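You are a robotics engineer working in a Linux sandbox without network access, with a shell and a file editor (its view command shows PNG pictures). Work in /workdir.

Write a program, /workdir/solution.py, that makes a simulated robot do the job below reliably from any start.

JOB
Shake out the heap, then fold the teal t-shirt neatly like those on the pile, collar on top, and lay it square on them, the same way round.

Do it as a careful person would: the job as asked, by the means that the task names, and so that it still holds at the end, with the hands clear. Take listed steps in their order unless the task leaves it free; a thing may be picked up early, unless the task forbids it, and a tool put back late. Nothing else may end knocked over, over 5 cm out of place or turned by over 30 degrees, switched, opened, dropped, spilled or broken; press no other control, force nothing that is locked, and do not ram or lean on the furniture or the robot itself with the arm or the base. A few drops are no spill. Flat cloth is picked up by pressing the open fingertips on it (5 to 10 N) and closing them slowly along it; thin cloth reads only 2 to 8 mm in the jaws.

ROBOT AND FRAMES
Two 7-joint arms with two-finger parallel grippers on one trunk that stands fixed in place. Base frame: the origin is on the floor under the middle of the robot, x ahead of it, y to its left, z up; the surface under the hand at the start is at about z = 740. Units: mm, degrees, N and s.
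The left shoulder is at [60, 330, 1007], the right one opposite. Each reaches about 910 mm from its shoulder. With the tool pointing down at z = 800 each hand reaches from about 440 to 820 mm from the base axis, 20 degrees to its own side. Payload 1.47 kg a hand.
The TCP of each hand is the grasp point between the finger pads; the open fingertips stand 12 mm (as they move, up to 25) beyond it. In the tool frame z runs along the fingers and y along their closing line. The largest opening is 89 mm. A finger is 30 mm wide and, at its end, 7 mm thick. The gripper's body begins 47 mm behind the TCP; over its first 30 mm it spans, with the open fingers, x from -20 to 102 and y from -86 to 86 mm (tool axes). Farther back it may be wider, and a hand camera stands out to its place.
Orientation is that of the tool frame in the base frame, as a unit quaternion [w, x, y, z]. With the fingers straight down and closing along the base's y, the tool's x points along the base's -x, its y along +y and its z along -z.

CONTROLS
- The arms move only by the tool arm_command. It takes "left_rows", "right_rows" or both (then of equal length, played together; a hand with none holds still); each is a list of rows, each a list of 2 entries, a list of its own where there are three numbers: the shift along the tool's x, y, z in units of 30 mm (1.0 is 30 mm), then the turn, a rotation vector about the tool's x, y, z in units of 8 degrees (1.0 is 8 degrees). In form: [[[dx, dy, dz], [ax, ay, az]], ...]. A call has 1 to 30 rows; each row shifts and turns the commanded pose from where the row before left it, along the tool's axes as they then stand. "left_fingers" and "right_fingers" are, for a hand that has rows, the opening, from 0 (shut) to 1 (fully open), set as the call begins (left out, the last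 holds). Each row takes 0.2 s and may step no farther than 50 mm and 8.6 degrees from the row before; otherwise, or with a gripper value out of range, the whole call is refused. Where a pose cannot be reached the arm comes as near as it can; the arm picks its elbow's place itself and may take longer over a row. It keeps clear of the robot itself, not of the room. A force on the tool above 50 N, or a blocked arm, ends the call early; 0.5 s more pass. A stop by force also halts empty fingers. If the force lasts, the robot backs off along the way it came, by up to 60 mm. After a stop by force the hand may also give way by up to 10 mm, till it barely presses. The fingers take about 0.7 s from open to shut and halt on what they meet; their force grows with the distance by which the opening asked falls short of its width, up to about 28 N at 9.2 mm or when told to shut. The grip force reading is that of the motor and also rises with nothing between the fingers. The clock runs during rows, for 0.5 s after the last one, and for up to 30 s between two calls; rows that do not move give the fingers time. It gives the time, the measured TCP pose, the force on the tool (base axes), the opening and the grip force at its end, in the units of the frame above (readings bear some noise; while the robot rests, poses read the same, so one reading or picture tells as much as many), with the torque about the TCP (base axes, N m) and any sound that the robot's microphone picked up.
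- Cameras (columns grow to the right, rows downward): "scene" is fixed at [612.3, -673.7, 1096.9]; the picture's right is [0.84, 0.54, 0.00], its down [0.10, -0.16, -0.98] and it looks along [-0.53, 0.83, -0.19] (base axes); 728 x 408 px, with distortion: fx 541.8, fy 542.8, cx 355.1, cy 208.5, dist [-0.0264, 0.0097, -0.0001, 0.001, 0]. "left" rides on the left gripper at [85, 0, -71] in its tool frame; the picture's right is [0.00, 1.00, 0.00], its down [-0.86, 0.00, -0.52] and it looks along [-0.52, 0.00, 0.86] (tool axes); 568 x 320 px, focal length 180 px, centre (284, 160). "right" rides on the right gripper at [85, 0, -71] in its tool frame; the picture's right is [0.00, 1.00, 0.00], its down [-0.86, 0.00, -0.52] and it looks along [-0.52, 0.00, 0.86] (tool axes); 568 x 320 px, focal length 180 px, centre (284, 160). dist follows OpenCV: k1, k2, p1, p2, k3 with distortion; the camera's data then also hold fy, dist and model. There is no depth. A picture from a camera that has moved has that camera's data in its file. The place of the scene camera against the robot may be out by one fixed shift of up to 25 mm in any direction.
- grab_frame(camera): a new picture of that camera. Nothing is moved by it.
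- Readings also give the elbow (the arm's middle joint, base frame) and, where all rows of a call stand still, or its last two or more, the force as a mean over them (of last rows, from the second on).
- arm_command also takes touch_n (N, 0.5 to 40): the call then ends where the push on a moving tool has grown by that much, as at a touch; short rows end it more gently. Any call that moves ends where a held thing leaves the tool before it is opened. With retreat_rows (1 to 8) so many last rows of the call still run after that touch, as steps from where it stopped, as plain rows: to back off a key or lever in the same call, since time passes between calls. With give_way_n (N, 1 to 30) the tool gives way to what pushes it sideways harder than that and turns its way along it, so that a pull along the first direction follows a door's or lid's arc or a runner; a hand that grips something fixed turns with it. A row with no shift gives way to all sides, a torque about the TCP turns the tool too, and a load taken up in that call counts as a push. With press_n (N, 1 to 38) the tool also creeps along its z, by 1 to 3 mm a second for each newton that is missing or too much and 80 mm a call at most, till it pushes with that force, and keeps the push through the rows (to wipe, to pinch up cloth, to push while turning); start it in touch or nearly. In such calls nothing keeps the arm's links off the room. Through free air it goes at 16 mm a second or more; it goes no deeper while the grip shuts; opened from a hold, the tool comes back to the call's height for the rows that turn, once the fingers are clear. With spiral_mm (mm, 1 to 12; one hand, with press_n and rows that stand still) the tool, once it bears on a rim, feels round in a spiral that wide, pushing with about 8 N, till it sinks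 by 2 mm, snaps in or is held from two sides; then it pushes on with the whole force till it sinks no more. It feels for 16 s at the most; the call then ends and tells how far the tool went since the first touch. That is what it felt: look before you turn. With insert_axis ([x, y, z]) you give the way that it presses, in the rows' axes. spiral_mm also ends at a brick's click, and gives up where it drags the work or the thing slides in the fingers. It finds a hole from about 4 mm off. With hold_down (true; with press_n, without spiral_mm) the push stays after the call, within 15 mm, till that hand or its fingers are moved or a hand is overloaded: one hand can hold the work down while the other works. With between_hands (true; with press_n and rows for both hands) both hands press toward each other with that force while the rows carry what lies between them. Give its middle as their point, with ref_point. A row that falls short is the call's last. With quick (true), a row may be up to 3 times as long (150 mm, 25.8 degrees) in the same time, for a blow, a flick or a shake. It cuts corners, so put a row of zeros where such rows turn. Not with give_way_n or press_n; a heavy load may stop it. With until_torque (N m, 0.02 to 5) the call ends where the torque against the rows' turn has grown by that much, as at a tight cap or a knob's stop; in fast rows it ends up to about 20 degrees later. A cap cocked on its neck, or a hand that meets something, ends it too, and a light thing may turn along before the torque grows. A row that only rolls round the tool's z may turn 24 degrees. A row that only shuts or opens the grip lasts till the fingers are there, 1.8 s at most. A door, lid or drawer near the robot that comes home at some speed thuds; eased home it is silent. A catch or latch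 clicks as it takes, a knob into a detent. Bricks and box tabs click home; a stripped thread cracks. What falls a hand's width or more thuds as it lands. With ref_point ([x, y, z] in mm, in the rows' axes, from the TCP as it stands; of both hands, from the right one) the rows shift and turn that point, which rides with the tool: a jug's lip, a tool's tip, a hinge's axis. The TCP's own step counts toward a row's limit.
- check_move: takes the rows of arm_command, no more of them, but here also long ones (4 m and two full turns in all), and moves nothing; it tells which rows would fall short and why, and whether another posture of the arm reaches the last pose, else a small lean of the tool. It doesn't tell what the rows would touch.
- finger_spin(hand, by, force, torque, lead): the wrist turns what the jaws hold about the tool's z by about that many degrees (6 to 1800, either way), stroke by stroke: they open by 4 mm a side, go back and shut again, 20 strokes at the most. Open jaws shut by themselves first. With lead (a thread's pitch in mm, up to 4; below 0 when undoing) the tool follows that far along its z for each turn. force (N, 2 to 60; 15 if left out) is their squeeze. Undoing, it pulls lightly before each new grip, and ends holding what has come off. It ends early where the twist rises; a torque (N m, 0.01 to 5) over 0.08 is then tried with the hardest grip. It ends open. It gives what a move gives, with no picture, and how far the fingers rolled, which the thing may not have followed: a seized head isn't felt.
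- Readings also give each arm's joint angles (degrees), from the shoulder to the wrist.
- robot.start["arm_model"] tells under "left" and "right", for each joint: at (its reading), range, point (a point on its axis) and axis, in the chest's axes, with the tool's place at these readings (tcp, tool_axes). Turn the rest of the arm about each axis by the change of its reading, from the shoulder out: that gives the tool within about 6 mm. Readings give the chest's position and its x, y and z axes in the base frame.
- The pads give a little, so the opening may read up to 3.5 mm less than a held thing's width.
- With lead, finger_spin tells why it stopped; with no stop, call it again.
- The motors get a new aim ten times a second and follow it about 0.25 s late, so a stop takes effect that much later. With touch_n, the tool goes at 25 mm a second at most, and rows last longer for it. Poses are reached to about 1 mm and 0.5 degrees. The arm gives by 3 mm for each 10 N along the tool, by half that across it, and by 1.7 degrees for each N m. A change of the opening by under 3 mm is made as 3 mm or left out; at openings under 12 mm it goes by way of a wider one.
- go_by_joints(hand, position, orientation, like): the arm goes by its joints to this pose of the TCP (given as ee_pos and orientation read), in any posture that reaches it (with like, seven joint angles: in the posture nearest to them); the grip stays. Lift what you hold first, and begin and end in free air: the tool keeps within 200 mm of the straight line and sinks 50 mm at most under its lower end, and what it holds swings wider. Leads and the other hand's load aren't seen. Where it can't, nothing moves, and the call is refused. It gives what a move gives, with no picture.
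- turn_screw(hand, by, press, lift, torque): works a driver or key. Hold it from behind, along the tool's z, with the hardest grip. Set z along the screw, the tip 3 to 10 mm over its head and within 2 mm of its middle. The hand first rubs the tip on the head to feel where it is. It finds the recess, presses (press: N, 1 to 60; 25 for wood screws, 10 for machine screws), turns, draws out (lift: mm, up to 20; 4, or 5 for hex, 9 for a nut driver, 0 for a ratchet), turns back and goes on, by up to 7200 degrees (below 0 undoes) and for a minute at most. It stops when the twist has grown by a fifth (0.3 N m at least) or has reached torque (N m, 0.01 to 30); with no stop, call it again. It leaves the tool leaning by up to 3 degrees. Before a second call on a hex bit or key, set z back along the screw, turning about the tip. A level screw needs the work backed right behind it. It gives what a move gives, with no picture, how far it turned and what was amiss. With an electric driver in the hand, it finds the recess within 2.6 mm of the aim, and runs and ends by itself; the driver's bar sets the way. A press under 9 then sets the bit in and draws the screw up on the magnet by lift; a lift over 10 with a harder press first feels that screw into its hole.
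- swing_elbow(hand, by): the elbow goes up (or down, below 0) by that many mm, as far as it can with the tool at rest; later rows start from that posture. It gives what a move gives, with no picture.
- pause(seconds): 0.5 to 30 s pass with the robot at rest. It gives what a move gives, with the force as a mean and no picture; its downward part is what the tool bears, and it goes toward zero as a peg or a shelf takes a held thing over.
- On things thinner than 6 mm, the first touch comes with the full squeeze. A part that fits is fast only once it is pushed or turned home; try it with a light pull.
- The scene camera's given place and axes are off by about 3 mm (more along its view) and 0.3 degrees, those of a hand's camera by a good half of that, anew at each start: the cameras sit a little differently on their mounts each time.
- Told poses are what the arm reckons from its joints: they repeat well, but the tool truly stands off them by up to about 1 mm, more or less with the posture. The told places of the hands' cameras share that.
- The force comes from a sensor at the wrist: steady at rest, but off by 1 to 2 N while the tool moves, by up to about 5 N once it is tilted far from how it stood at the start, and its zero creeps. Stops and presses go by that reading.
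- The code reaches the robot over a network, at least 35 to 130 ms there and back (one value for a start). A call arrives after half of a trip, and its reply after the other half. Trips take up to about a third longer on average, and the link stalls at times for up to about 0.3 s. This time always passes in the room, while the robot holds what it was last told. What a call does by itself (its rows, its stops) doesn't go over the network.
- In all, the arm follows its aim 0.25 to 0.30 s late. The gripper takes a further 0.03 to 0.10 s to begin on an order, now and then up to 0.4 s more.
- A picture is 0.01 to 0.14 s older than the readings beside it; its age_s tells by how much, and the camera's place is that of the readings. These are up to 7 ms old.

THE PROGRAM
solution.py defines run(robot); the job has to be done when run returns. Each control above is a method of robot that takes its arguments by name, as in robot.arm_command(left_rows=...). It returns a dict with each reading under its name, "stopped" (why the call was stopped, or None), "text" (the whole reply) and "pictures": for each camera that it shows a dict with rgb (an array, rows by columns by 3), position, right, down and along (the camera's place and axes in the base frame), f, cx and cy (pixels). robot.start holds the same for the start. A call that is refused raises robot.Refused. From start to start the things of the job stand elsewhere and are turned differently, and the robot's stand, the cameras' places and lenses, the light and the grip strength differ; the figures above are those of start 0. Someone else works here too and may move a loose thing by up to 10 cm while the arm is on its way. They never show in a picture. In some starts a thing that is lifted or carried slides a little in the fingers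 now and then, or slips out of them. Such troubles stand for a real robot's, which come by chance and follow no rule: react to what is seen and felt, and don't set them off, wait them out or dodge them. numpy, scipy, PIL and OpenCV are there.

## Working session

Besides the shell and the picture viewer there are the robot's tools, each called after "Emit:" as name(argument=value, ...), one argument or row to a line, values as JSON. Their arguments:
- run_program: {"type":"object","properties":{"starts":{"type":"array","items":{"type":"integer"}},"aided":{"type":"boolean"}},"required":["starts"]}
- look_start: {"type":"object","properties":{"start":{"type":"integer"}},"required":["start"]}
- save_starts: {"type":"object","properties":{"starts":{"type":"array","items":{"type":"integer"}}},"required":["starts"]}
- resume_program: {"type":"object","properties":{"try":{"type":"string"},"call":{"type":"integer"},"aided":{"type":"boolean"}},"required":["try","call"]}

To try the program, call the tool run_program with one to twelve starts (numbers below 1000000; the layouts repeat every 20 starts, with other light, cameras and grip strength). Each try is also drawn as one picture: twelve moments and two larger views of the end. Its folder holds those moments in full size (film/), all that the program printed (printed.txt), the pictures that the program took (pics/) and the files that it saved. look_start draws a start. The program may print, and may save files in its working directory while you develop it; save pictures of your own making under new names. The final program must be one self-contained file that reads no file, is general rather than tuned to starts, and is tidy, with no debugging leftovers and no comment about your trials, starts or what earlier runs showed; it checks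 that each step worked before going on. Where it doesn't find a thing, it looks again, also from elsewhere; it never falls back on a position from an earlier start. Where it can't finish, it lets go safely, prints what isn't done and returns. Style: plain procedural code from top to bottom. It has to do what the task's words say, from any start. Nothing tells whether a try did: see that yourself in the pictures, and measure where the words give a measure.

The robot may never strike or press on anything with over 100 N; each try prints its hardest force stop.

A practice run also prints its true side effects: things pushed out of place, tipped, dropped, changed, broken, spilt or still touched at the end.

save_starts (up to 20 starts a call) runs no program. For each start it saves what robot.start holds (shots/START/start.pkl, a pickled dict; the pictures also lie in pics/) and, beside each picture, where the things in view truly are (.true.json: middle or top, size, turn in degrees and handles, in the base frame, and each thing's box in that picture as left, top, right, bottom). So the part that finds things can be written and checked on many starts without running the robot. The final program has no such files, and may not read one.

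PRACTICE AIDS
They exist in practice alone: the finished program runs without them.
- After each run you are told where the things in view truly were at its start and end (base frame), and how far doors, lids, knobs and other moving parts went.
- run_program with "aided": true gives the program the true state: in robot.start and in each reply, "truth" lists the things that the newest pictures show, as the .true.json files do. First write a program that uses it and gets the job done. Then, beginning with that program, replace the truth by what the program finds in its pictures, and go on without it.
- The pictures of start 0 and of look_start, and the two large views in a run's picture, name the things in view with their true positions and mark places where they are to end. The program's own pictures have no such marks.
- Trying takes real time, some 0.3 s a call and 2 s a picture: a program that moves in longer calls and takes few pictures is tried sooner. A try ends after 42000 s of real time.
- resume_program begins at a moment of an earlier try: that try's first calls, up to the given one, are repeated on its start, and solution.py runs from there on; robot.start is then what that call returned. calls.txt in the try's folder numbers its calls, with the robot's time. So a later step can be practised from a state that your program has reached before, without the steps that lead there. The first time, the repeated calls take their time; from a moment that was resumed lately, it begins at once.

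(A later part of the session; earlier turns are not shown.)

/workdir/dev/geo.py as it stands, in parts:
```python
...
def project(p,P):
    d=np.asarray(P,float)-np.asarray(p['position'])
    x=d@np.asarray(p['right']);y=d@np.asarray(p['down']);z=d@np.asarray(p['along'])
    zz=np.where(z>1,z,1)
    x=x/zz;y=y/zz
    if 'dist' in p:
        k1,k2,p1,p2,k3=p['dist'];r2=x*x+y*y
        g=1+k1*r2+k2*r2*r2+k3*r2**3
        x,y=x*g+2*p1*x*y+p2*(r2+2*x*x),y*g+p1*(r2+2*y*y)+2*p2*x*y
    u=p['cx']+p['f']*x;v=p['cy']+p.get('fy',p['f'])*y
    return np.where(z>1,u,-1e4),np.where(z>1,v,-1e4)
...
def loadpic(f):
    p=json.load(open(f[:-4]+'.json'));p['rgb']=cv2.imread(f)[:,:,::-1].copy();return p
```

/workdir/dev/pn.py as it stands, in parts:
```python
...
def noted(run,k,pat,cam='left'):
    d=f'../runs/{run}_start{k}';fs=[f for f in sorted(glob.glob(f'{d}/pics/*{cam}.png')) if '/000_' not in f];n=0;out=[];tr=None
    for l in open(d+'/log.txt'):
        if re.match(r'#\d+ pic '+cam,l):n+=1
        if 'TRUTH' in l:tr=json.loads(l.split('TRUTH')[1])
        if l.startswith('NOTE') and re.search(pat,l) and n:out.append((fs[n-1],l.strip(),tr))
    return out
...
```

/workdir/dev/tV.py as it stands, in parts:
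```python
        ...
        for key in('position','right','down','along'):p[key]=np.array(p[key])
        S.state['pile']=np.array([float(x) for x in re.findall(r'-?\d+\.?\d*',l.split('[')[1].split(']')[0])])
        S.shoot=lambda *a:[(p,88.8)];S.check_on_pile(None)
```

View /workdir/v/a.png

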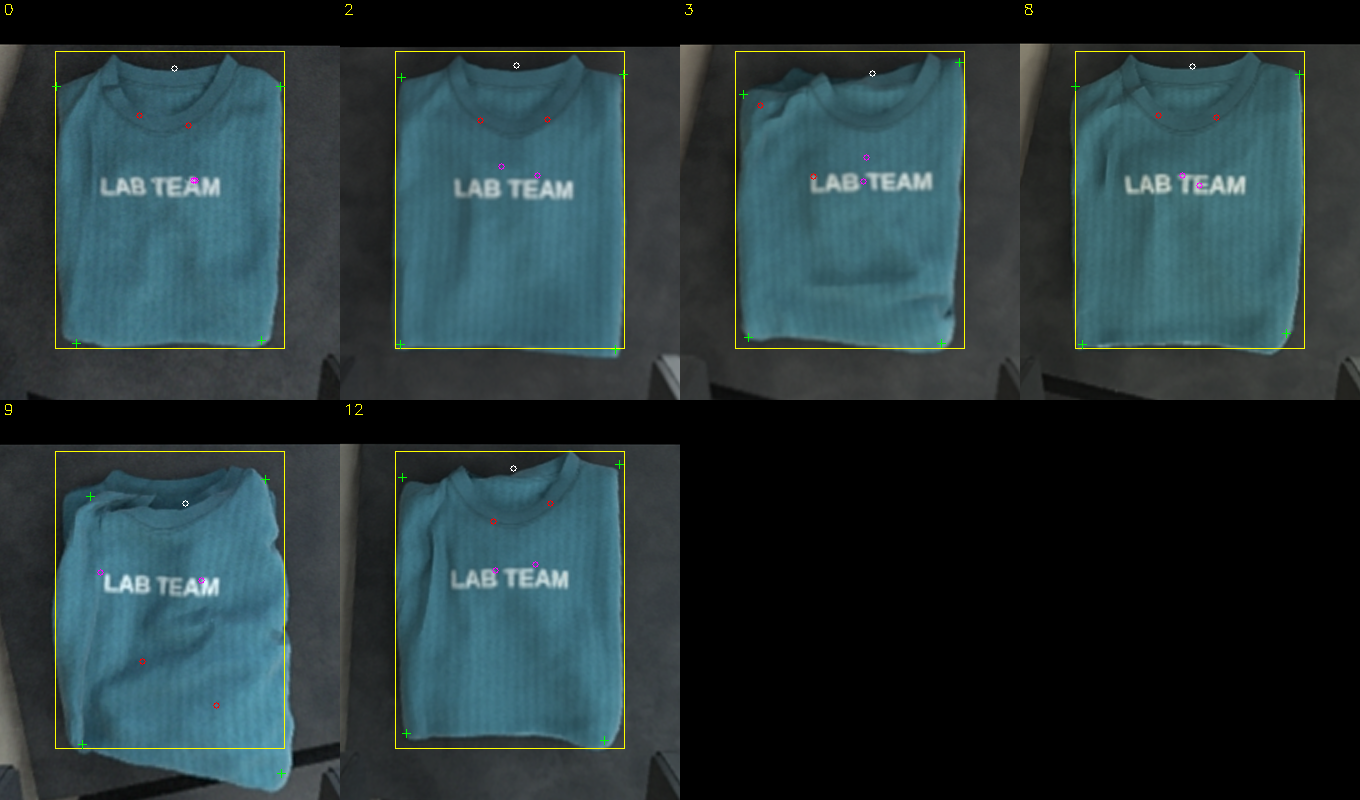

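```bash
cd /workdir/dev; python fin.py 013 14,15,16,18; cat lg.py; python lg.py 013 0,2,3,8,9,12 | cut -c1-330
```

```text
import sys,re,json
run=sys.argv[1]
for k in sys.argv[2].split(','):
    print('==',k);prev='';pic=''
    for l in open(f'../runs/{run}_start{k}/log.txt'):
        if l.startswith('#'):
            if ' pic ' in l:pic=l.split()[0]+l.split()[2][0]
            else:prev=l.split()[3].split('/')[-1]
            if 'stopped' in l and 'force on the tool changed' not in l:print('  ',l[:170].strip())
        elif 'TRUTH' in l:
            t=json.loads(l.split('TRUTH')[1]);f=lambda p:'(%d,%d,%d)'%(p[0],p[1],p[2]-740)
            if len(sys.argv)<4 or re.search(sys.argv[3],prev+pic):print('  ',pic,prev[:14],'hem',*map(f,t['own_corners'][:2]),'slv',*map(f,t['own_corners'][2:]),'neck',f(t['neck']),t['lies_open'],int(t['top_z']-740))
        elif l.startswith('NOTE') and ' pile ' not in l and len(sys.argv)<4:print('  ',l.strip()[5:])
== 0
   #3l go_to_lookout hem (223,-75,4) (327,-49,2) slv (237,-193,12) (248,-8,1) neck (426,-99,5) 0.12 144
   10.2 end [ 261.8 -193.8  740. ] [314.7 -80.3 740. ]
   #11s hang_and_trail hem (361,-76,128) (466,-65,347) slv (440,-60,910) (478,-78,237) neck (392,-137,583) 0.07 921
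   #13l hang_and_trail hem (331,-185,14) (415,-447,14) slv (439,-701,391) (417,-352,1) neck (360,-648,103) 0.24 415
   28.9 corner [ 335.1 -224.7  740. ]
   44.9 span 719.11
   #25l go_to_lookout hem (305,208,3) (516,-141,2) slv (184,-554,8) (662,-107,1) neck (465,-424,2) 0.59 45
   58.8 collar [ 495.7 -430.6  -50.9] [ 479.7 -438.6  -53.2] 0.89
   #31s lay_flat hem (275,-82,24) (309,-512,11) slv (326,-540,447) (291,-168,446) neck (351,-341,570) 0.13 619
   #38l go_to_lookout hem (244,-71,2) (291,-501,2) slv (624,-531,1) (587,-147,1) neck (773,-340,2) 0.71 58
   86.8 flat [ 790.3 -331.5   -1.6]
   86.8 across [228.0, 225.0]
   99.1 span 393.0
   100.8 span 430.97
   #51l go_to_lookout hem (586,-120,2) (567,-558,8) slv (505,-600,1) (531,-73,5) neck (641,-332,2) 0.5 40
   116.8 collar [ 656.5 -322.1    0.9] [ 658.5 -334.1    0.9] 0.92
   116.8 halved [ 658.5 -334.1    0.9] 371.33 -0.57 [370.0, 373.0, 373.0, 370.0, 373.0, 373.0, 373.0, 373.0, 364.0]
   #58s fold_sides_ont hem (599,317,416) (589,311,154) slv (539,226,55) (524,291,316) neck (642,326,387) 0.07 526
   #64l check_on_pile hem (598,311,41) (605,249,41) slv (542,219,40) (542,222,61) neck (667,288,41) 0.28 88
   143.4 laid [509.2 242.1  18. ]
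   143.4 print [ 9.2 11.2] -0.03
   143.4 edge 90.0 [138 138 135 138 138 141 144 144 144 144 147 147 144 147 144 144 141 141 135 138 141]
   143.4 edge -90.0 [129 132 132 138 135 132 135 135 138 138 138 138 138 138 138 138 138 141 138 138 141]
   143.4 edge 180.0 [165 180 186 186 183 180 183 183 180 180 183 180 183 183 186 186 186 183 180 177 174]
   143.4 edge 0.0 [156 162 168 171 180 174 171 168 165 165 165 165 168 168 171 180 177 168 159 153 150]
== 2
   #3l go_to_lookout hem (427,-104,4) (323,-131,2) slv (414,13,12) (402,-172,1) neck (224,-81,5) 0.12 144
   10.3 end [401.4  -1.7 740. ] [ 319.7 -109.1  740. ]
   #11s hang_and_trail hem (369,-53,120) (415,-22,348) slv (421,-62,925) (487,-40,218) neck (494,33,560) 0.07 925
   #13l hang_and_trail hem (367,-161,17) (434,-397,18) slv (450,-706,414) (451,-314,1) neck (418,-625,40) 0.22 422
   27.8 corner [ 370.5 -194.6  740. ]
   42.9 span 748.59
   #25l go_to_lookout hem (306,198,2) (500,-157,5) slv (202,-587,14) (694,-104,1) neck (544,-442,2) 0.7 53
   58.6 collar [ 559.7 -449.   -46.9] [ 559.7 -449.   -47.6] 0.91
   #31s lay_flat hem (171,-144,36) (281,-514,15) slv (278,-556,434) (276,-192,453) neck (333,-344,543) 0.14 621
   #38l go_to_lookout hem (251,-130,5) (294,-519,1) slv (587,-573,2) (585,-187,1) neck (769,-339,2) 0.67 39
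   85.0 flat [ 788.8 -333.8    0.3]
   85.0 across [252.0, 198.0]
   98.0 span 381.0
   99.5 span 419.97
   #51l go_to_lookout hem (562,-118,2) (587,-561,9) slv (526,-671,14) (543,-82,2) neck (641,-341,2) 0.53 29
   113.9 collar [ 662.8 -342.1    0.8] [ 664.8 -338.1    0.8] 0.78
   113.9 halved [ 664.8 -338.1    0.8] 378.0 -0.25 [379.0, 379.0, 379.0, 376.0, 376.0, 379.0, 379.0, 379.0, 376.0]
   #58s fold_sides_ont hem (626,241,407) (634,230,154) slv (567,222,40) (548,250,319) neck (677,260,385) 0.08 528
   #64l check_on_pile hem (618,252,41) (631,170,43) slv (565,219,40) (559,173,58) neck (692,216,41) 0.3 81
   138.9 laid [524.7 202.7   7.5]
   138.9 print [ 6.5 -5. ] -0.85
   138.9 edge 90.0 [147 147 147 150 147 147 147 147 150 147 147 147 147 147 147 144 144 141 144 141 141]
   138.9 edge -90.0 [138 138 141 141 141 141 144 144 141 144 144 144 141 141 141 141 138 141 138 138 135]
   138.9 edge 180.0 [198 195 195 192 195 192 192 189 189 186 183 186 183 186 186 189 186 189 186 189 189]
   138.9 edge 0.0 [159 162 162 174 180 174 168 168 162 165 165 165 168 168 174 177 171 162 159 153 153]
== 3
   #3l go_to_lookout hem (223,-75,4) (327,-49,2) slv (237,-193,12) (248,-8,1) neck (426,-99,5) 0.12 144
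   9.4 end [ 257.9 -187.   740. ] [314.5 -73.8 740. ]
   #11s hang_and_trail hem (334,-96,131) (472,-78,349) slv (443,-62,915) (478,-109,240) neck (369,-99,588) 0.07 921
   #13l hang_and_trail hem (347,-192,2) (445,-452,6) slv (435,-709,396) (438,-345,3) neck (369,-653,104) 0.25 419
   29.0 corner [ 345.5 -226.5  740. ]
   40.1 span 726.7
   #25l go_to_lookout hem (316,207,35) (551,-173,2) slv (206,-565,12) (608,-60,1) neck (435,-391,2) 0.51 49
   54.0 collar [ 479.9 -391.2  -46.5] [ 453.9 -403.2  -47.2] 0.82
   #31s lay_flat hem (211,-136,24) (206,-580,111) slv (338,-548,531) (287,-187,443) neck (352,-340,558) 0.18 628
   #38l go_to_lookout hem (319,-132,2) (201,-544,2) slv (693,-555,1) (599,-150,1) neck (781,-336,2) 0.7 46
   80.5 flat [ 809.2 -316.3    3.6]
   80.5 across [237.0, 213.0]
   93.3 span 390.0
   94.9 span 428.26
   #51l go_to_lookout hem (588,-120,2) (493,-564,9) slv (558,-614,1) (527,-92,1) neck (655,-304,3) 0.53 30
   109.1 collar [ 681.6 -297.     8.3] [ 669.6 -295.    12.8] 0.69
   109.1 halved [ 669.6 -295.    12.8] 383.33 -13.11 [418.0, 409.0, 397.0, 391.0, 382.0, 373.0, 370.0, 358.0, 352.0]
   109.1 SOFT the first fold is crooked
   #58s fold_sides_ont hem (592,338,483) (519,308,65) slv (549,255,40) (506,309,344) neck (644,326,365) 0.08 527
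   #64l check_on_pile hem (578,399,42) (509,312,40) slv (549,255,40) (519,250,54) neck (652,274,42) 0.27 96
   135.7 laid [492.5 260.7  15. ]
   135.7 print [ 14.5 -27.5] 1.38
   135.7 SOFT the shirt does not lie square on the pile
   135.7 edge 90.0 [138 138 138 138 141 141 144 141 144 144 147 144 141 141 138 138 138 138 138 138 135]
   135.7 edge -90.0 [129 132 132 129 129 132 135 135 135 135 135 141 138 138 138 141 144 144 144 144 144]
   135.7 edge 180.0 [165 189 189 192 189 189 189 183 183 183 180 180 177 177 174 174 174 174 177 177 174]
   135.7 edge 0.0 [177 177 180 174 171 168 162 159 156 153 156 156 156 159 159 165 162 150 147 144 138]
== 8
   #3l go_to_lookout hem (223,-75,4) (327,-49,2) slv (237,-193,12) (248,-8,1) neck (426,-99,5) 0.12 144
   10.4 end [ 261.8 -187.6  740. ] [318.1 -74.2 740. ]
   #11s hang_and_trail hem (376,-61,132) (458,-33,351) slv (443,-66,913) (489,-57,244) neck (403,-128,592) 0.06 923
   #13l hang_and_trail hem (364,-192,12) (413,-436,14) slv (436,-708,398) (411,-351,1) neck (379,-656,111) 0.2 422
   33.3 corner [ 362.6 -224.6  740. ]
   46.0 span 715.18
   #25l go_to_lookout hem (342,211,56) (553,-176,1) slv (215,-556,11) (619,-66,3) neck (443,-393,2) 0.53 56
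   60.2 collar [ 478.8 -391.6  -45.8] [ 460.8 -403.6  -47.3] 0.93
   #31s lay_flat hem (213,-121,14) (269,-540,90) slv (280,-571,529) (278,-180,440) neck (347,-337,566) 0.17 627
   #38l go_to_lookout hem (284,-142,2) (350,-516,1) slv (608,-548,1) (590,-159,1) neck (775,-337,2) 0.64 41
   86.6 flat [ 792.8 -329.9    0.5]
   86.6 across [243.0, 213.0]
   99.6 span 396.0
   101.1 span 434.73
   #51l go_to_lookout hem (588,-93,2) (569,-558,2) slv (488,-620,1) (539,-72,2) neck (645,-345,2) 0.53 37
   114.8 collar [ 664.1 -339.2    0.2] [ 668.1 -341.2    0.9] 0.89
   114.8 halved [ 668.1 -341.2    0.9] 380.0 -1.15 [382.0, 382.0, 382.0, 382.0, 379.0, 379.0, 379.0, 379.0, 376.0]
   #58s fold_sides_ont hem (570,317,405) (583,308,150) slv (504,280,43) (491,321,323) neck (604,336,377) 0.09 526
   #64l check_on_pile hem (569,329,41) (584,257,40) slv (503,282,40) (497,258,62) neck (639,301,41) 0.29 85
   142.8 laid [476.  265.7  13.5]
   142.8 print [11.6  5.5] -0.29
   142.8 edge 90.0 [144 147 147 147 147 147 150 150 150 150 150 150 153 153 147 147 147 147 150 150 147]
   142.8 edge -90.0 [132 132 135 135 138 141 141 141 141 144 144 144 144 144 144 141 141 141 138 144 141]
   142.8 edge 180.0 [165 189 192 192 189 186 186 183 183 183 183 180 180 180 183 183 186 186 189 189 189]
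   142.8 edge 0.0 [165 168 171 177 186 180 174 171 168 168 168 168 168 171 174 177 183 168 162 156 147]
== 9
   #3l go_to_lookout hem (427,-104,4) (323,-131,2) slv (414,13,12) (402,-172,1) neck (224,-81,5) 0.12 144
   10.5 end [390.7   9.3 740. ] [ 321.6 -104.6  740. ]
   #11s hang_and_trail hem (388,-70,125) (501,-78,355) slv (429,-60,915) (517,-64,243) neck (398,-108,584) 0.08 925
   #13l hang_and_trail hem (377,-189,5) (467,-459,6) slv (442,-699,405) (452,-341,3) neck (384,-644,107) 0.22 420
   29.1 corner [ 377.4 -218.6  740. ]
   42.4 span 759.92
   #25l go_to_lookout hem (311,178,48) (520,-180,2) slv (206,-599,18) (668,-147,1) neck (467,-467,2) 0.58 61
   57.2 collar [ 498.2 -473.1  -52.4] [ 476.2 -481.1  -53.9] 0.84
   #31s lay_flat hem (254,-94,16) (233,-506,2) slv (282,-555,449) (273,-156,431) neck (357,-349,547) 0.15 619
   #38l go_to_lookout hem (364,-101,2) (285,-502,2) slv (592,-572,1) (559,-134,15) neck (756,-352,2) 0.63 43
   90.9 flat [ 789.8 -323.1   -0.1]
   90.9 across [207.0, 225.0]
   103.2 span 372.0
   105.0 span 410.5
   #51l go_to_lookout hem (594,-106,2) (558,-549,2) slv (481,-573,1) (523,-162,14) neck (640,-345,2) 0.47 44
   119.4 collar [ 660.  -322.3   -0.1] [ 656.  -342.3   -0.8] 0.9
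   119.4 halved [ 656.  -342.3   -0.8] 373.33 -0.08 [373.0, 373.0, 373.0, 373.0, 373.0, 376.0, 376.0, 373.0, 370.0]
   #58s fold_sides_ont hem (321,371,210) (372,319,59) slv (444,222,52) (478,279,471) neck (579,293,362) 0.11 529
   #64l check_on_pile hem (289,234,53) (363,314,51) slv (446,221,40) (482,342,48) neck (544,220,43) 0.27 101
   151.0 laid [430.4 264.  -12. ]
   151.0 print [10.7 10.5] -2.26
   151.0 edge 90.0 [132 135 132 138 141 144 147 147 147 150 150 150 147 144 144 141 135 138 135 138 135]
   151.0 edge -90.0 [156 153 150 150 150 153 150 150 147 147 147 147 147 147 144 138 132 135 132 132 132]
   151.0 edge 180.0 [240 234 234 234 228 228 228 228 225 216 213 210 210 210 204 201 198 192 192 192 174]
   151.0 SOFT some of the shirt juts out
   151.0 edge 0.0 [138 156 165 165 165 165 159 156 153 150 153 153 153 156 156 162 159 150 147 144 138]
== 12
   #3l go_to_lookout hem (427,-104,4) (323,-131,2) slv (414,13,12) (402,-172,1) neck (224,-81,5) 0.12 144
   10.6 end [387.1  14.3 740. ] [ 321.  -103.5  740. ]
   #11s hang_and_trail hem (362,-33,129) (463,-50,353) slv (436,-56,912) (469,-42,240) neck (428,-133,588) 0.07 928
   #13l hang_and_trail hem (372,-197,10) (439,-442,9) slv (441,-699,394) (438,-304,2) neck (404,-637,99) 0.19 417
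   32.5 corner [ 364.1 -229.6  740. ]
   48.9 span 770.11
   #25l go_to_lookout hem (315,145,40) (513,-186,4) slv (181,-609,-8) (656,-150,1) neck (466,-474,2) 0.58 55
   63.3 collar [ 493.7 -483.5  -48.4] [ 475.7 -487.5  -52.1] 0.92
   #31s lay_flat hem (282,-71,35) (260,-504,13) slv (306,-536,444) (285,-178,445) neck (341,-341,541) 0.12 621
   #38l go_to_lookout hem (205,-93,6) (229,-501,6) slv (604,-542,1) (588,-160,1) neck (772,-342,2) 0.71 56
   96.1 flat [ 795.3 -328.9    0.8]
   96.1 across [240.0, 213.0]
   107.6 span 393.0
   109.3 span 432.62
   #51l go_to_lookout hem (548,-120,1) (573,-570,4) slv (459,-587,1) (527,-72,1) neck (637,-355,4) 0.51 31
   124.3 collar [ 658.5 -348.3   -0.1] [ 650.5 -348.3    4.4] 0.69
   124.3 halved [ 650.5 -348.3    4.4] 368.67 -5.47 [379.0, 382.0, 376.0, 373.0, 367.0, 364.0, 364.0, 358.0, 355.0]
   #58s fold_sides_ont hem (581,329,392) (602,310,156) slv (516,298,40) (519,322,323) neck (636,322,376) 0.08 524
   #64l check_on_pile hem (577,305,41) (603,235,42) slv (516,299,40) (526,250,58) neck (644,284,41) 0.27 83
   155.1 laid [479.6 279.2   3. ]
   155.1 print [19.  -0.2] 0.98
   155.1 edge 90.0 [138 135 138 138 141 141 141 144 147 144 144 147 147 150 147 147 144 144 141 141 138]
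   155.1 edge -90.0 [138 141 144 141 141 144 141 141 141 141 141 141 138 141 141 141 138 138 138 138 135]
   155.1 edge 180.0 [177 186 189 183 180 177 174 174 171 171 171 171 174 171 174 174 174 171 174 177 174]
   155.1 edge 0.0 [165 168 171 177 186 183 177 174 168 162 156 156 156 156 162 165 162 153 147 150 150]
```

View /workdir/v/a.png

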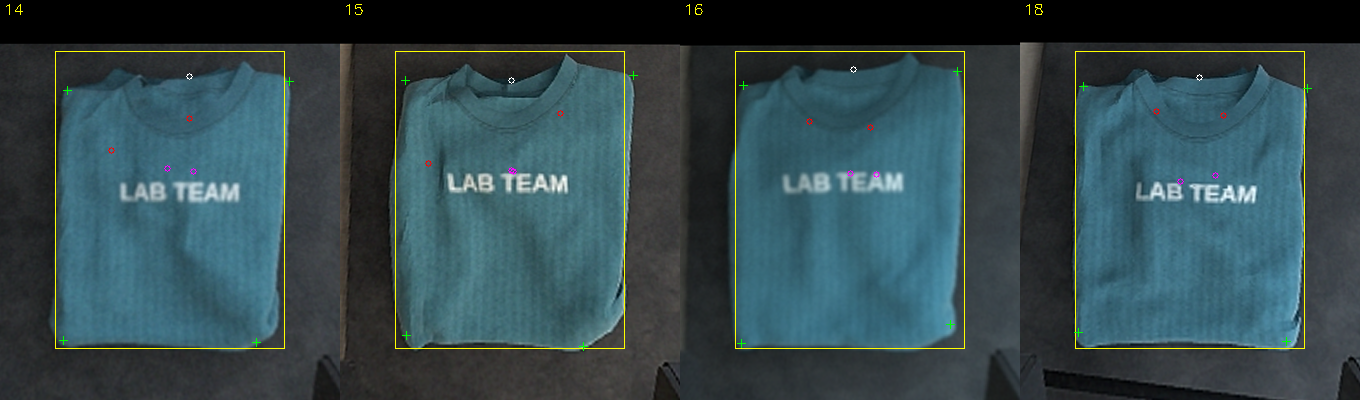

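```bash
cd /workdir/dev; python lg.py 013 13,14,15,16,17,18 | grep -v "edge\|#3l\|#11s" | cut -c1-200; grep -h vary ../runs/013_start{0,2,3,8,9,12,13,14,15,16,17,18}/log.txt | cut -c1-90; grep TRUTH ../runs/013_start2/log.txt | tail -1
```

```text
== 13
   10.2 end [ 255.6 -185.5  740. ] [311.8 -72.5 740. ]
   #13l hang_and_trail hem (383,-178,5) (456,-499,2) slv (424,-707,399) (419,-215,18) neck (460,-567,52) 0.21 418
   33.8 corner [ 378.8 -212.4  740. ]
   45.1 span 720.61
   #25l go_to_lookout hem (331,216,41) (555,-132,15) slv (220,-521,12) (350,158,66) neck (403,-202,6) 0.39 76
   60.0 collar [ 418.5 -212.2   -7.5] [ 424.5 -204.2  -15. ] 0.37
== 14
   9.6 end [394.4  11.  740. ] [ 325.5 -102.5  740. ]
   #13l hang_and_trail hem (347,-159,8) (418,-418,13) slv (440,-699,402) (438,-336,1) neck (378,-642,100) 0.18 412
   26.5 corner [ 347.4 -191.6  740. ]
   36.3 span 741.18
   #25l go_to_lookout hem (330,192,4) (548,-180,2) slv (207,-584,14) (624,-89,1) neck (452,-419,2) 0.52 40
   49.5 collar [ 480.  -425.7  -46.9] [ 468.  -425.7  -47.6] 0.86
   #31s lay_flat hem (214,-75,28) (223,-516,15) slv (283,-535,444) (283,-176,445) neck (352,-341,566) 0.16 622
   #38l go_to_lookout hem (297,-88,2) (273,-519,2) slv (580,-534,1) (601,-166,1) neck (775,-341,2) 0.67 52
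   79.8 flat [ 798.1 -330.1   -1.4]
   79.8 across [234.0, 216.0]
   91.1 span 390.0
   92.6 span 421.19
   #51l go_to_lookout hem (530,-140,4) (579,-564,2) slv (474,-576,1) (507,-83,2) neck (639,-330,2) 0.5 36
   107.4 collar [ 659.6 -321.5    2.7] [ 657.6 -321.5    3.5] 0.89
   107.4 halved [ 657.6 -321.5    3.5] 370.33 -2.94 [376.0, 376.0, 376.0, 373.0, 370.0, 367.0, 367.0, 364.0, 364.0]
   #58s fold_sides_ont hem (601,270,457) (644,259,125) slv (568,246,41) (567,299,343) neck (675,262,373) 0.08 535
   #64l check_on_pile hem (594,315,52) (628,215,41) slv (568,246,40) (562,214,57) neck (681,213,41) 0.27 93
   132.7 laid [528.1 245.2  -3. ]
   132.7 print [  2.7 -12.4] 0.1
== 15
   9.2 end [ 255.9 -187.3  740. ] [314.5 -76.6 740. ]
   #13l hang_and_trail hem (347,-167,2) (450,-396,6) slv (420,-692,380) (462,-237,1) neck (409,-580,34) 0.23 418
   32.4 corner [ 351.8 -200.7  740. ]
   44.9 span 755.15
   #25l go_to_lookout hem (314,197,2) (533,-178,12) slv (216,-576,7) (699,-87,5) neck (547,-419,2) 0.65 39
   59.7 collar [ 557.  -434.6  -43.5] [ 555.  -430.6  -44.2] 0.92
   #31s lay_flat hem (193,-101,34) (200,-461,22) slv (303,-518,452) (298,-175,446) neck (342,-342,536) 0.14 621
   #38l go_to_lookout hem (237,-99,2) (284,-478,8) slv (597,-512,1) (619,-162,1) neck (773,-340,2) 0.63 59
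   89.3 flat [ 795.8 -341.5   -0.9]
   89.3 across [237.0, 183.0]
   100.9 span 360.0
   103.2 span 391.5
   #51l go_to_lookout hem (525,-183,2) (517,-546,1) slv (507,-531,13) (504,-104,1) neck (657,-347,2) 0.48 35
   116.4 collar [ 672.5 -338.7    1.3] [ 670.5 -346.7    1.3] 0.95
   116.4 halved [ 670.5 -346.7    1.3] 370.67 -0.41 [370.0, 373.0, 373.0, 370.0, 370.0, 370.0, 370.0, 370.0, 370.0]
   #58s fold_sides_ont hem (573,298,471) (633,305,156) slv (560,275,48) (547,326,322) neck (679,335,389) 0.09 526
   #64l check_on_pile hem (563,380,52) (630,216,52) slv (557,276,40) (556,273,51) neck (670,279,41) 0.29 94
   141.1 laid [520.4 276.8   1.5]
   141.1 print [13.3  3.3] -0.42
== 16
   10.6 end [389.   13.9 740. ] [ 322.8 -103.2  740. ]
   #13l hang_and_trail hem (346,-181,11) (443,-429,15) slv (438,-699,398) (449,-326,1) neck (389,-638,99) 0.2 420
   28.4 corner [ 349.3 -215.6  740. ]
   41.0 span 759.17
   #25l go_to_lookout hem (317,184,8) (512,-175,2) slv (170,-580,-37) (671,-148,1) neck (475,-469,2) 0.6 30
   54.5 collar [ 508.9 -475.3  -49.6] [ 490.9 -479.3  -52.6] 0.84
   #31s lay_flat hem (284,-83,36) (275,-503,9) slv (290,-558,452) (289,-165,452) neck (340,-343,549) 0.12 623
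   #38l go_to_lookout hem (209,-94,2) (295,-497,1) slv (613,-537,2) (591,-144,1) neck (771,-345,2) 0.71 49
   84.5 flat [ 794.2 -328.1   -1.2]
   84.5 across [240.0, 216.0]
   93.8 span 396.0
   96.2 span 427.24
   #51l go_to_lookout hem (540,-123,2) (579,-561,2) slv (485,-607,1) (501,-91,1) neck (643,-342,2) 0.5 47
   110.3 collar [ 665.4 -329.5    1.3] [ 663.4 -339.5    2.1] 0.89
   110.3 halved [ 663.4 -339.5    2.1] 375.33 -1.88 [379.0, 379.0, 379.0, 376.0, 376.0, 373.0, 373.0, 373.0, 370.0]
   #58s fold_sides_ont hem (619,324,419) (618,313,142) slv (555,277,45) (537,314,322) neck (674,321,382) 0.07 525
   #64l check_on_pile hem (618,330,41) (613,254,49) slv (555,277,40) (554,245,58) neck (685,276,41) 0.28 96
   139.6 laid [521.8 276.7   1.5]
   139.6 print [14.2  9.6] 0.86
== 17
   9.8 end [386.9  10.6 740. ] [ 321.3 -104.5  740. ]
   #13l hang_and_trail hem (397,-231,9) (456,-427,18) slv (439,-703,395) (454,-315,5) neck (384,-629,109) 0.18 421
   27.6 corner [ 396.9 -269.5  740. ]
   39.5 span 743.51
   #25l go_to_lookout hem (301,204,4) (519,-171,2) slv (179,-573,-7) (664,-133,1) neck (469,-456,2) 0.59 40
   54.2 collar [ 496.  -464.1  -51.2] [ 482.  -466.1  -52.7] 0.89
   #31s lay_flat hem (219,-78,30) (307,-482,9) slv (270,-558,447) (273,-173,446) neck (344,-341,547) 0.15 625
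   #38l go_to_lookout hem (258,-85,4) (302,-483,1) slv (617,-554,4) (584,-143,1) neck (773,-341,2) 0.69 41
   84.7 flat [ 791.  -331.1   -1.3]
   84.7 across [240.0, 210.0]
   95.8 span 390.0
   97.3 span 420.13
   #51l go_to_lookout hem (568,-119,2) (576,-566,2) slv (486,-592,2) (501,-92,9) neck (611,-356,2) 0.48 44
   110.4 collar [ 660.1 -345.4    0.2] [ 636.1 -361.4    6.2] 0.59
   110.4 setback the collar does not lie free
== 18
   10.2 end [392.   10.1 740. ] [ 323.6 -103.3  740. ]
   #13l hang_and_trail hem (362,-185,11) (444,-431,6) slv (440,-701,394) (425,-330,1) neck (391,-639,103) 0.21 416
   28.6 corner [ 357.5 -218.2  740. ]
   45.2 span 767.74
   #25l go_to_lookout hem (329,192,41) (522,-190,2) slv (188,-578,4) (668,-157,3) neck (465,-466,2) 0.6 71
   60.9 collar [ 485.  -473.1  -53.7] [ 479.  -475.1  -53.7] 0.87
   #31s lay_flat hem (187,-135,29) (266,-514,13) slv (296,-555,456) (287,-180,453) neck (344,-342,555) 0.16 626
   #38l go_to_lookout hem (270,-99,9) (329,-486,1) slv (618,-490,1) (600,-186,1) neck (771,-344,2) 0.66 45
   88.0 flat [ 789.1 -333.8   -1.7]
   88.0 across [225.0, 213.0]
   97.2 span 378.0
   99.6 span 409.3
   #51l go_to_lookout hem (586,-86,2) (572,-555,2) slv (488,-628,1) (529,-56,3) neck (639,-336,2) 0.5 45
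   113.7 collar [ 662.4 -331.5    1.8] [ 656.4 -329.5    2.5] 0.77
   113.7 halved [ 656.4 -329.5    2.5] 366.67 -1.72 [373.0, 370.0, 367.0, 367.0, 367.0, 364.0, 364.0, 364.0, 364.0]
   #58s fold_sides_ont hem (551,335,409) (564,310,149) slv (474,289,40) (473,325,329) neck (605,284,377) 0.07 526
   #64l check_on_pile hem (557,330,41) (563,246,41) slv (474,289,40) (487,247,53) neck (606,282,42) 0.27 88
   139.8 laid [452.2 274.2   7.5]
   139.8 print [ 1.5 -9.7] -1.21
vary 0 -115.0 6.0 [(20.0, 462.0, 0.0), (-160.0, 282.0, 0.0), (-75.0, 215.0, 0.0), (42.0, 8
vary 1 -115.0 6.0 [(20.0, 462.0, 0.0), (-175.0, 267.0, 5.0), (-80.0, 185.0, 3.5), (25.0, 6
vary 2 -135.0 6.0 [(20.0, 462.0, 0.0), (-160.0, 282.0, 9.0), (-75.0, 215.0, 6.3), (42.0, 8
vary 3 -135.0 6.0 [(20.0, 462.0, 0.0), (-175.0, 267.0, 0.0), (-80.0, 185.0, 0.0), (25.0, 6
vary 4 -115.0 6.0 [(20.0, 462.0, 0.0), (-175.0, 267.0, 5.0), (-75.0, 215.0, 3.5), (42.0, 8
vary 5 -115.0 6.0 [(20.0, 462.0, 0.0), (-160.0, 282.0, 9.0), (-80.0, 185.0, 6.3), (25.0, 6
vary 6 -135.0 14.0 [(20.0, 462.0, 0.0), (-175.0, 267.0, 0.0), (-75.0, 215.0, 0.0), (42.0, 
vary 7 -135.0 14.0 [(20.0, 462.0, 0.0), (-160.0, 282.0, 5.0), (-80.0, 185.0, 3.5), (25.0, 
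vary 8 -115.0 14.0 [(20.0, 462.0, 0.0), (-160.0, 282.0, 9.0), (-75.0, 215.0, 6.3), (42.0, 
vary 9 -115.0 14.0 [(20.0, 462.0, 0.0), (-175.0, 267.0, 0.0), (-80.0, 185.0, 0.0), (25.0, 
vary 10 -135.0 14.0 [(20.0, 462.0, 0.0), (-160.0, 282.0, 5.0), (-75.0, 215.0, 3.5), (42.0,
vary 11 -135.0 14.0 [(20.0, 462.0, 0.0), (-175.0, 267.0, 9.0), (-80.0, 185.0, 6.3), (25.0,
   TRUTH {"centre": [503.0, 199.0, 791.0], "corners": [[328.0, 315.0, 799.0], [356.0, 48.0, 800.0], [699.0, 82.0, 791.0], [659.0, 357.0, 790.0]], "top_z": 821.0, "own_corners": [[618.0, 252.0, 781.0], [631.0, 170.0, 783.0], [565.0, 219.0, 780.0], [559.0, 173.0, 798.0]], "lies_open": 0.3, "neck": [692.0, 216.0, 781.0]}
```

```bash
cd /workdir/dev; cat pn.py; python pn.py 013 0,2,3,8,9,12,14,15,16,17,18 'NOTE \S+ flat' right 2.6 4
```

```text
"""pn.py run starts regex [cam] [scale] [cols]: top views of the picture before each NOTE that matches"""
from geo import *
import glob,re,json,sys
def noted(run,k,pat,cam='left'):
    d=f'../runs/{run}_start{k}';fs=[f for f in sorted(glob.glob(f'{d}/pics/*{cam}.png')) if '/000_' not in f];n=0;out=[];tr=None
    for l in open(d+'/log.txt'):
        if re.match(r'#\d+ pic '+cam,l):n+=1
        if 'TRUTH' in l:tr=json.loads(l.split('TRUTH')[1])
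        if l.startswith('NOTE') and re.search(pat,l) and n:out.append((fs[n-1],l.strip(),tr))
    return out
if __name__=='__main__':
    a=sys.argv;s=float(a[5]) if len(a)>5 else 2.2;cols=int(a[6]) if len(a)>6 else 4;ims=[]
    for k in a[2].split(','):
        for f,l,tr in noted(a[1],k,a[3],a[4] if len(a)>4 else 'left'):
            im=np.clip(ortho(loadpic(f),744,150,800,-820,100,s)*1.3,0,255).astype(np.uint8);im=grid(im,800,100,s);cv2.putText(im,f'{k} '+f.split('/')[-1][:5]+' '+l.split()[1],(30,14),0,.5,(255,255,0),1);ims.append(im)
            if tr:
                for p,c in zip(tr['own_corners']+[tr['neck']],[(255,0,0)]*2+[(255,0,255)]*2+[(255,255,255)]):cv2.circle(im,(int((100-p[1])/s),int((800-p[0])/s)),3,c,1)
    while len(ims)%cols:ims.append(ims[0]*0)
    cv2.imwrite('../v/a.png',np.vstack([np.hstack(ims[i:i+cols]) for i in range(0,len(ims),cols)])[:,:,::-1])
```

View /workdir/v/a.png

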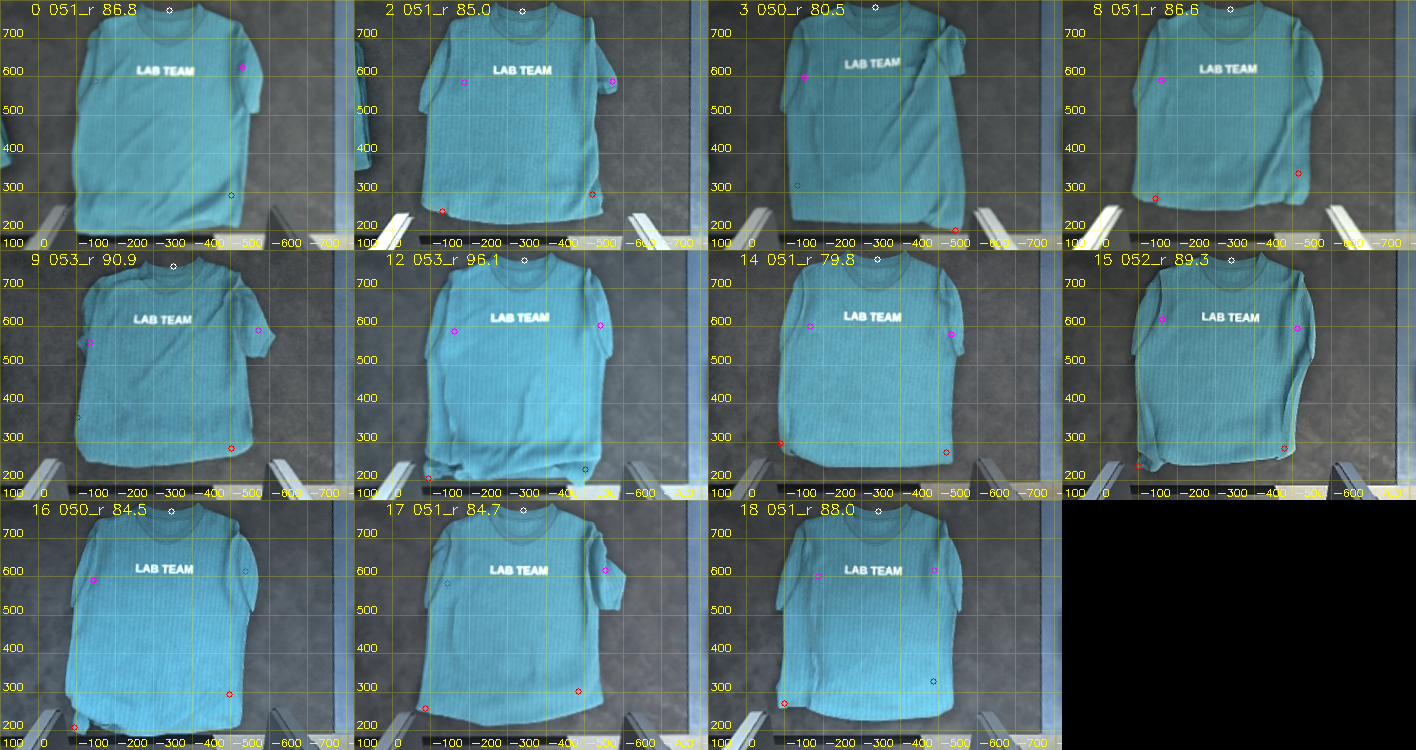

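```bash
cd /workdir/dev; python pn.py 013 0,2,3,8,9,12,14,15,16,17,18 'NOTE 1\d\d\.\d collar' right 2.6 4; cp ../v/a.png ../v/b.png; python pn.py 013 0,2,3,8,9,12,13,14,15,16,17,18 'NOTE \d\d\.\d collar' right 2.6 4
```

```text
(no output)
```

View /workdir/v/b.png

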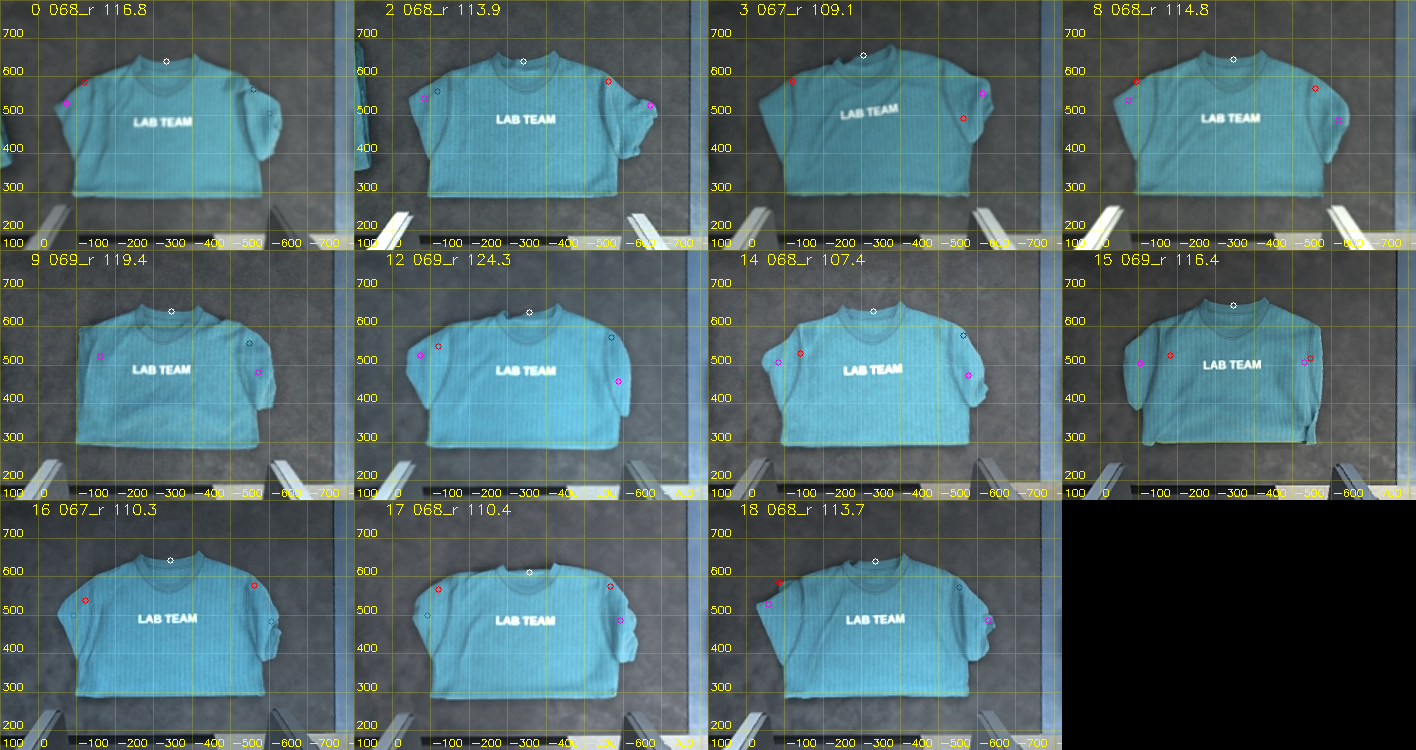

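View /workdir/v/a.png

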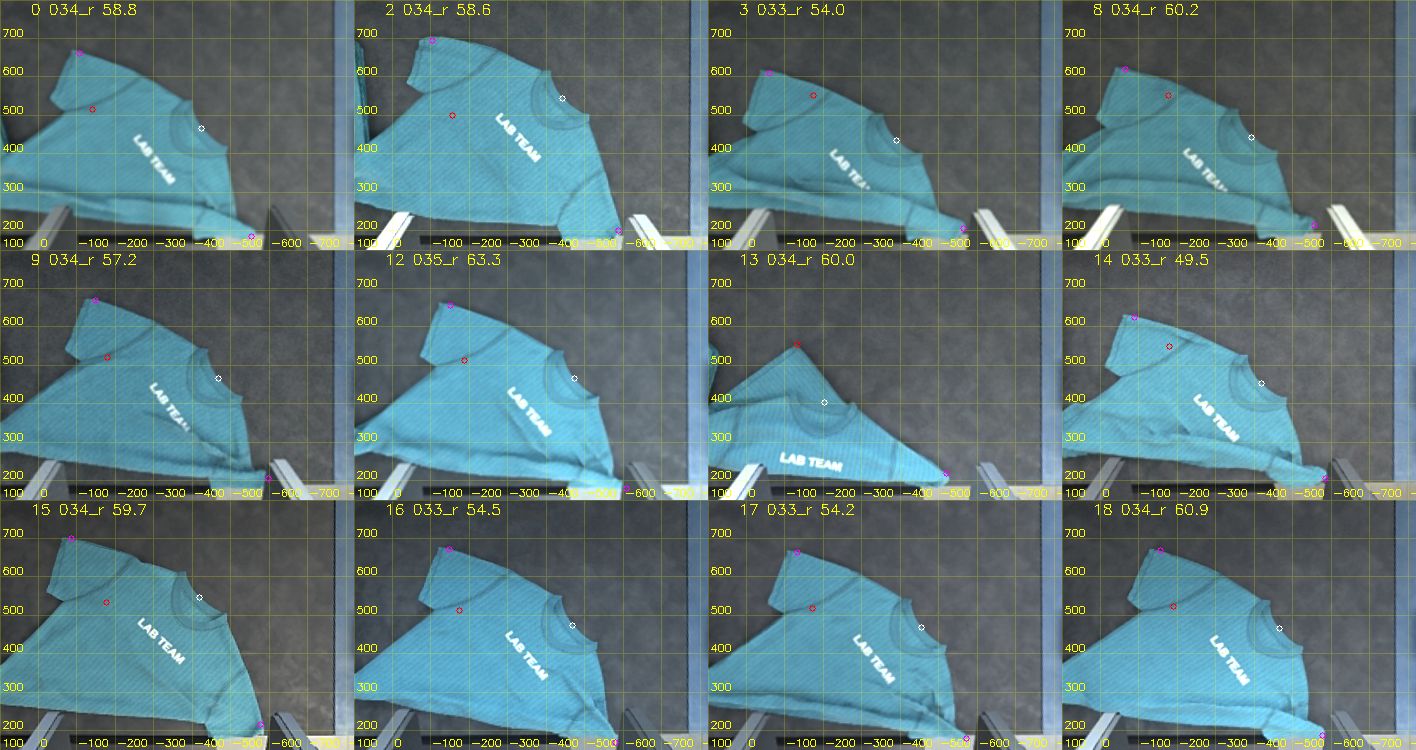

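```bash
cd /workdir; ls runs/013_start2 runs/013_start2/film; python -c "
from PIL import Image
print(Image.open('runs/013_start2/film.png').size)
import glob
for f in sorted(glob.glob('runs/013_start2/film/*'))[-4:]:
    print(f, Image.open(f).size if f.endswith(('png','jpg')) else '')"
```

```text
runs/013_start2:
calls.txt
film
film.png
log.txt
pics
printed.txt
solution.py

runs/013_start2/film:
00_0s.png
01_13s.png
02_23s.png
03_43s.png
04_56s.png
05_70s.png
06_76s.png
07_88s.png
08_105s.png
09_127s.png
10_136s.png
11_139s.png
(1280, 1000)
runs/013_start2/film/08_105s.png (640, 400)
runs/013_start2/film/09_127s.png (640, 400)
runs/013_start2/film/10_136s.png (640, 400)
runs/013_start2/film/11_139s.png (640, 400)
```

View /workdir/runs/013_start16/film.png

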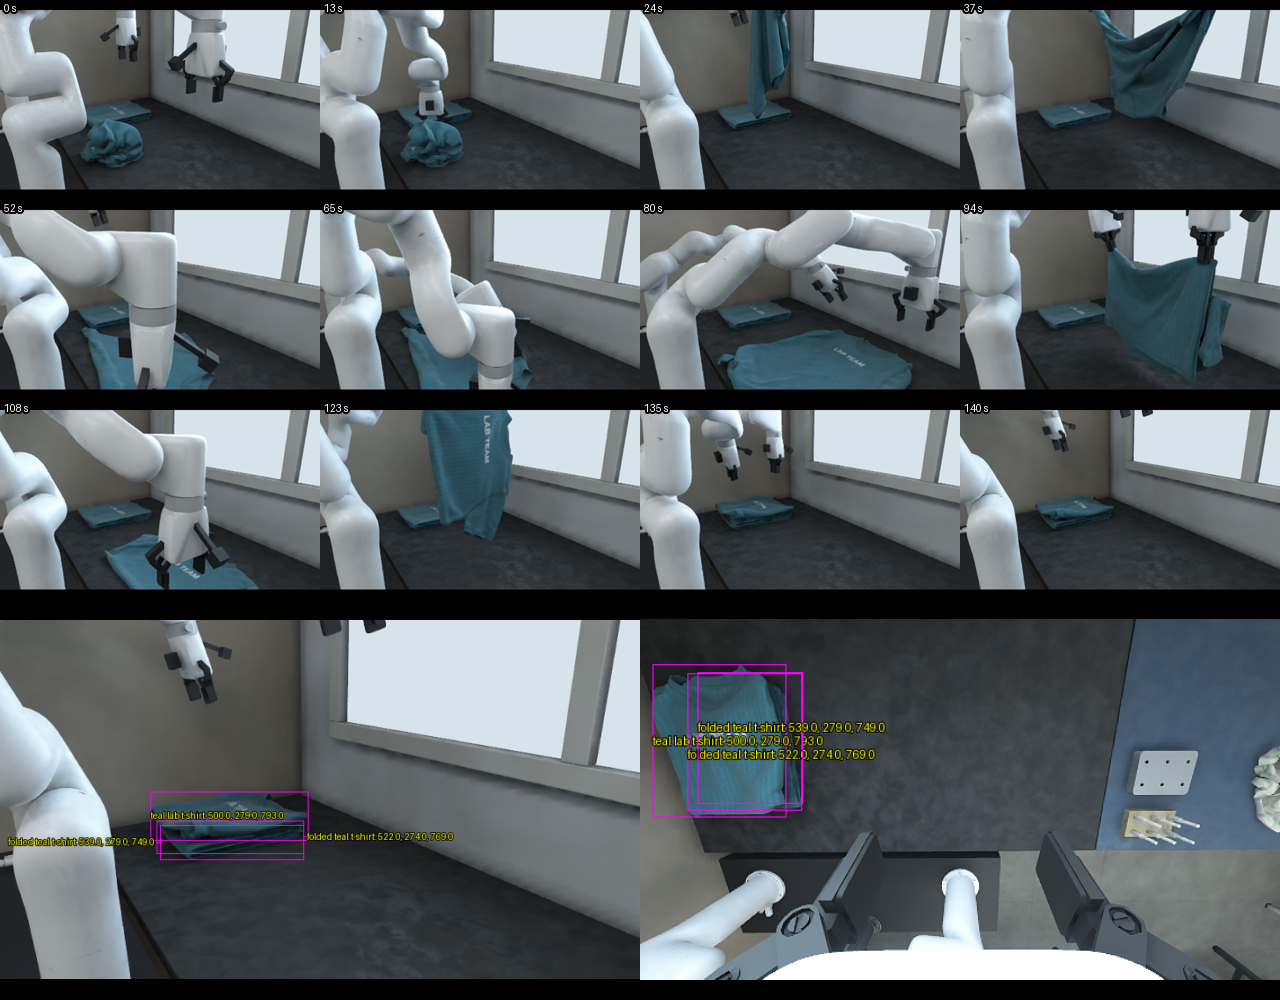

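```bash
cd /workdir/dev; cat > side.py <<'EOF'
"""side.py run starts: last scene picture zoomed on the pile"""
from geo import *
import glob,re,json,sys
from pn import noted
ims=[]
for k in sys.argv[2].split(','):
    for f,l,tr in noted(sys.argv[1],k,'laid')[-1:]:
        pose=[float(x) for x in re.findall(r'-?\d+\.?\d*',l.split('[')[1].split(']')[0])]
        p=loadpic(sorted(glob.glob(f'../runs/{sys.argv[1]}_start{k}/pics/*scene.png'))[-1])
        r=np.array([pose[0],pose[1],790])-p['position'];d=r@np.array(p['along']);u=p['cx']+p['f']*(r@np.array(p['right']))/d;v=p['cy']+p['f']*(r@np.array(p['down']))/d
        s=d/p['f']/0.85
        M=np.array([[s,0,300-s*u],[0,s,110-s*v]]);im=cv2.warpAffine(p['rgb'],M,(600,220),flags=cv2.INTER_CUBIC)
        if im.mean()<5:continue
        im=np.clip(im*1.8,0,255).astype(np.uint8);cv2.putText(im,f"{k} top {tr['top_z'] if tr else ''}",(3,14),0,.5,(255,255,0),1);ims.append(im)
while len(ims)%2:ims.append(ims[0]*0)
cv2.imwrite('../v/a.png',np.vstack([np.hstack(ims[i:i+2]) for i in range(0,len(ims),2)])[:,:,::-1])
EOF
python side.py 013 0,2,3,8,9,12,14,15,16,18
```

```text
(no output)
```

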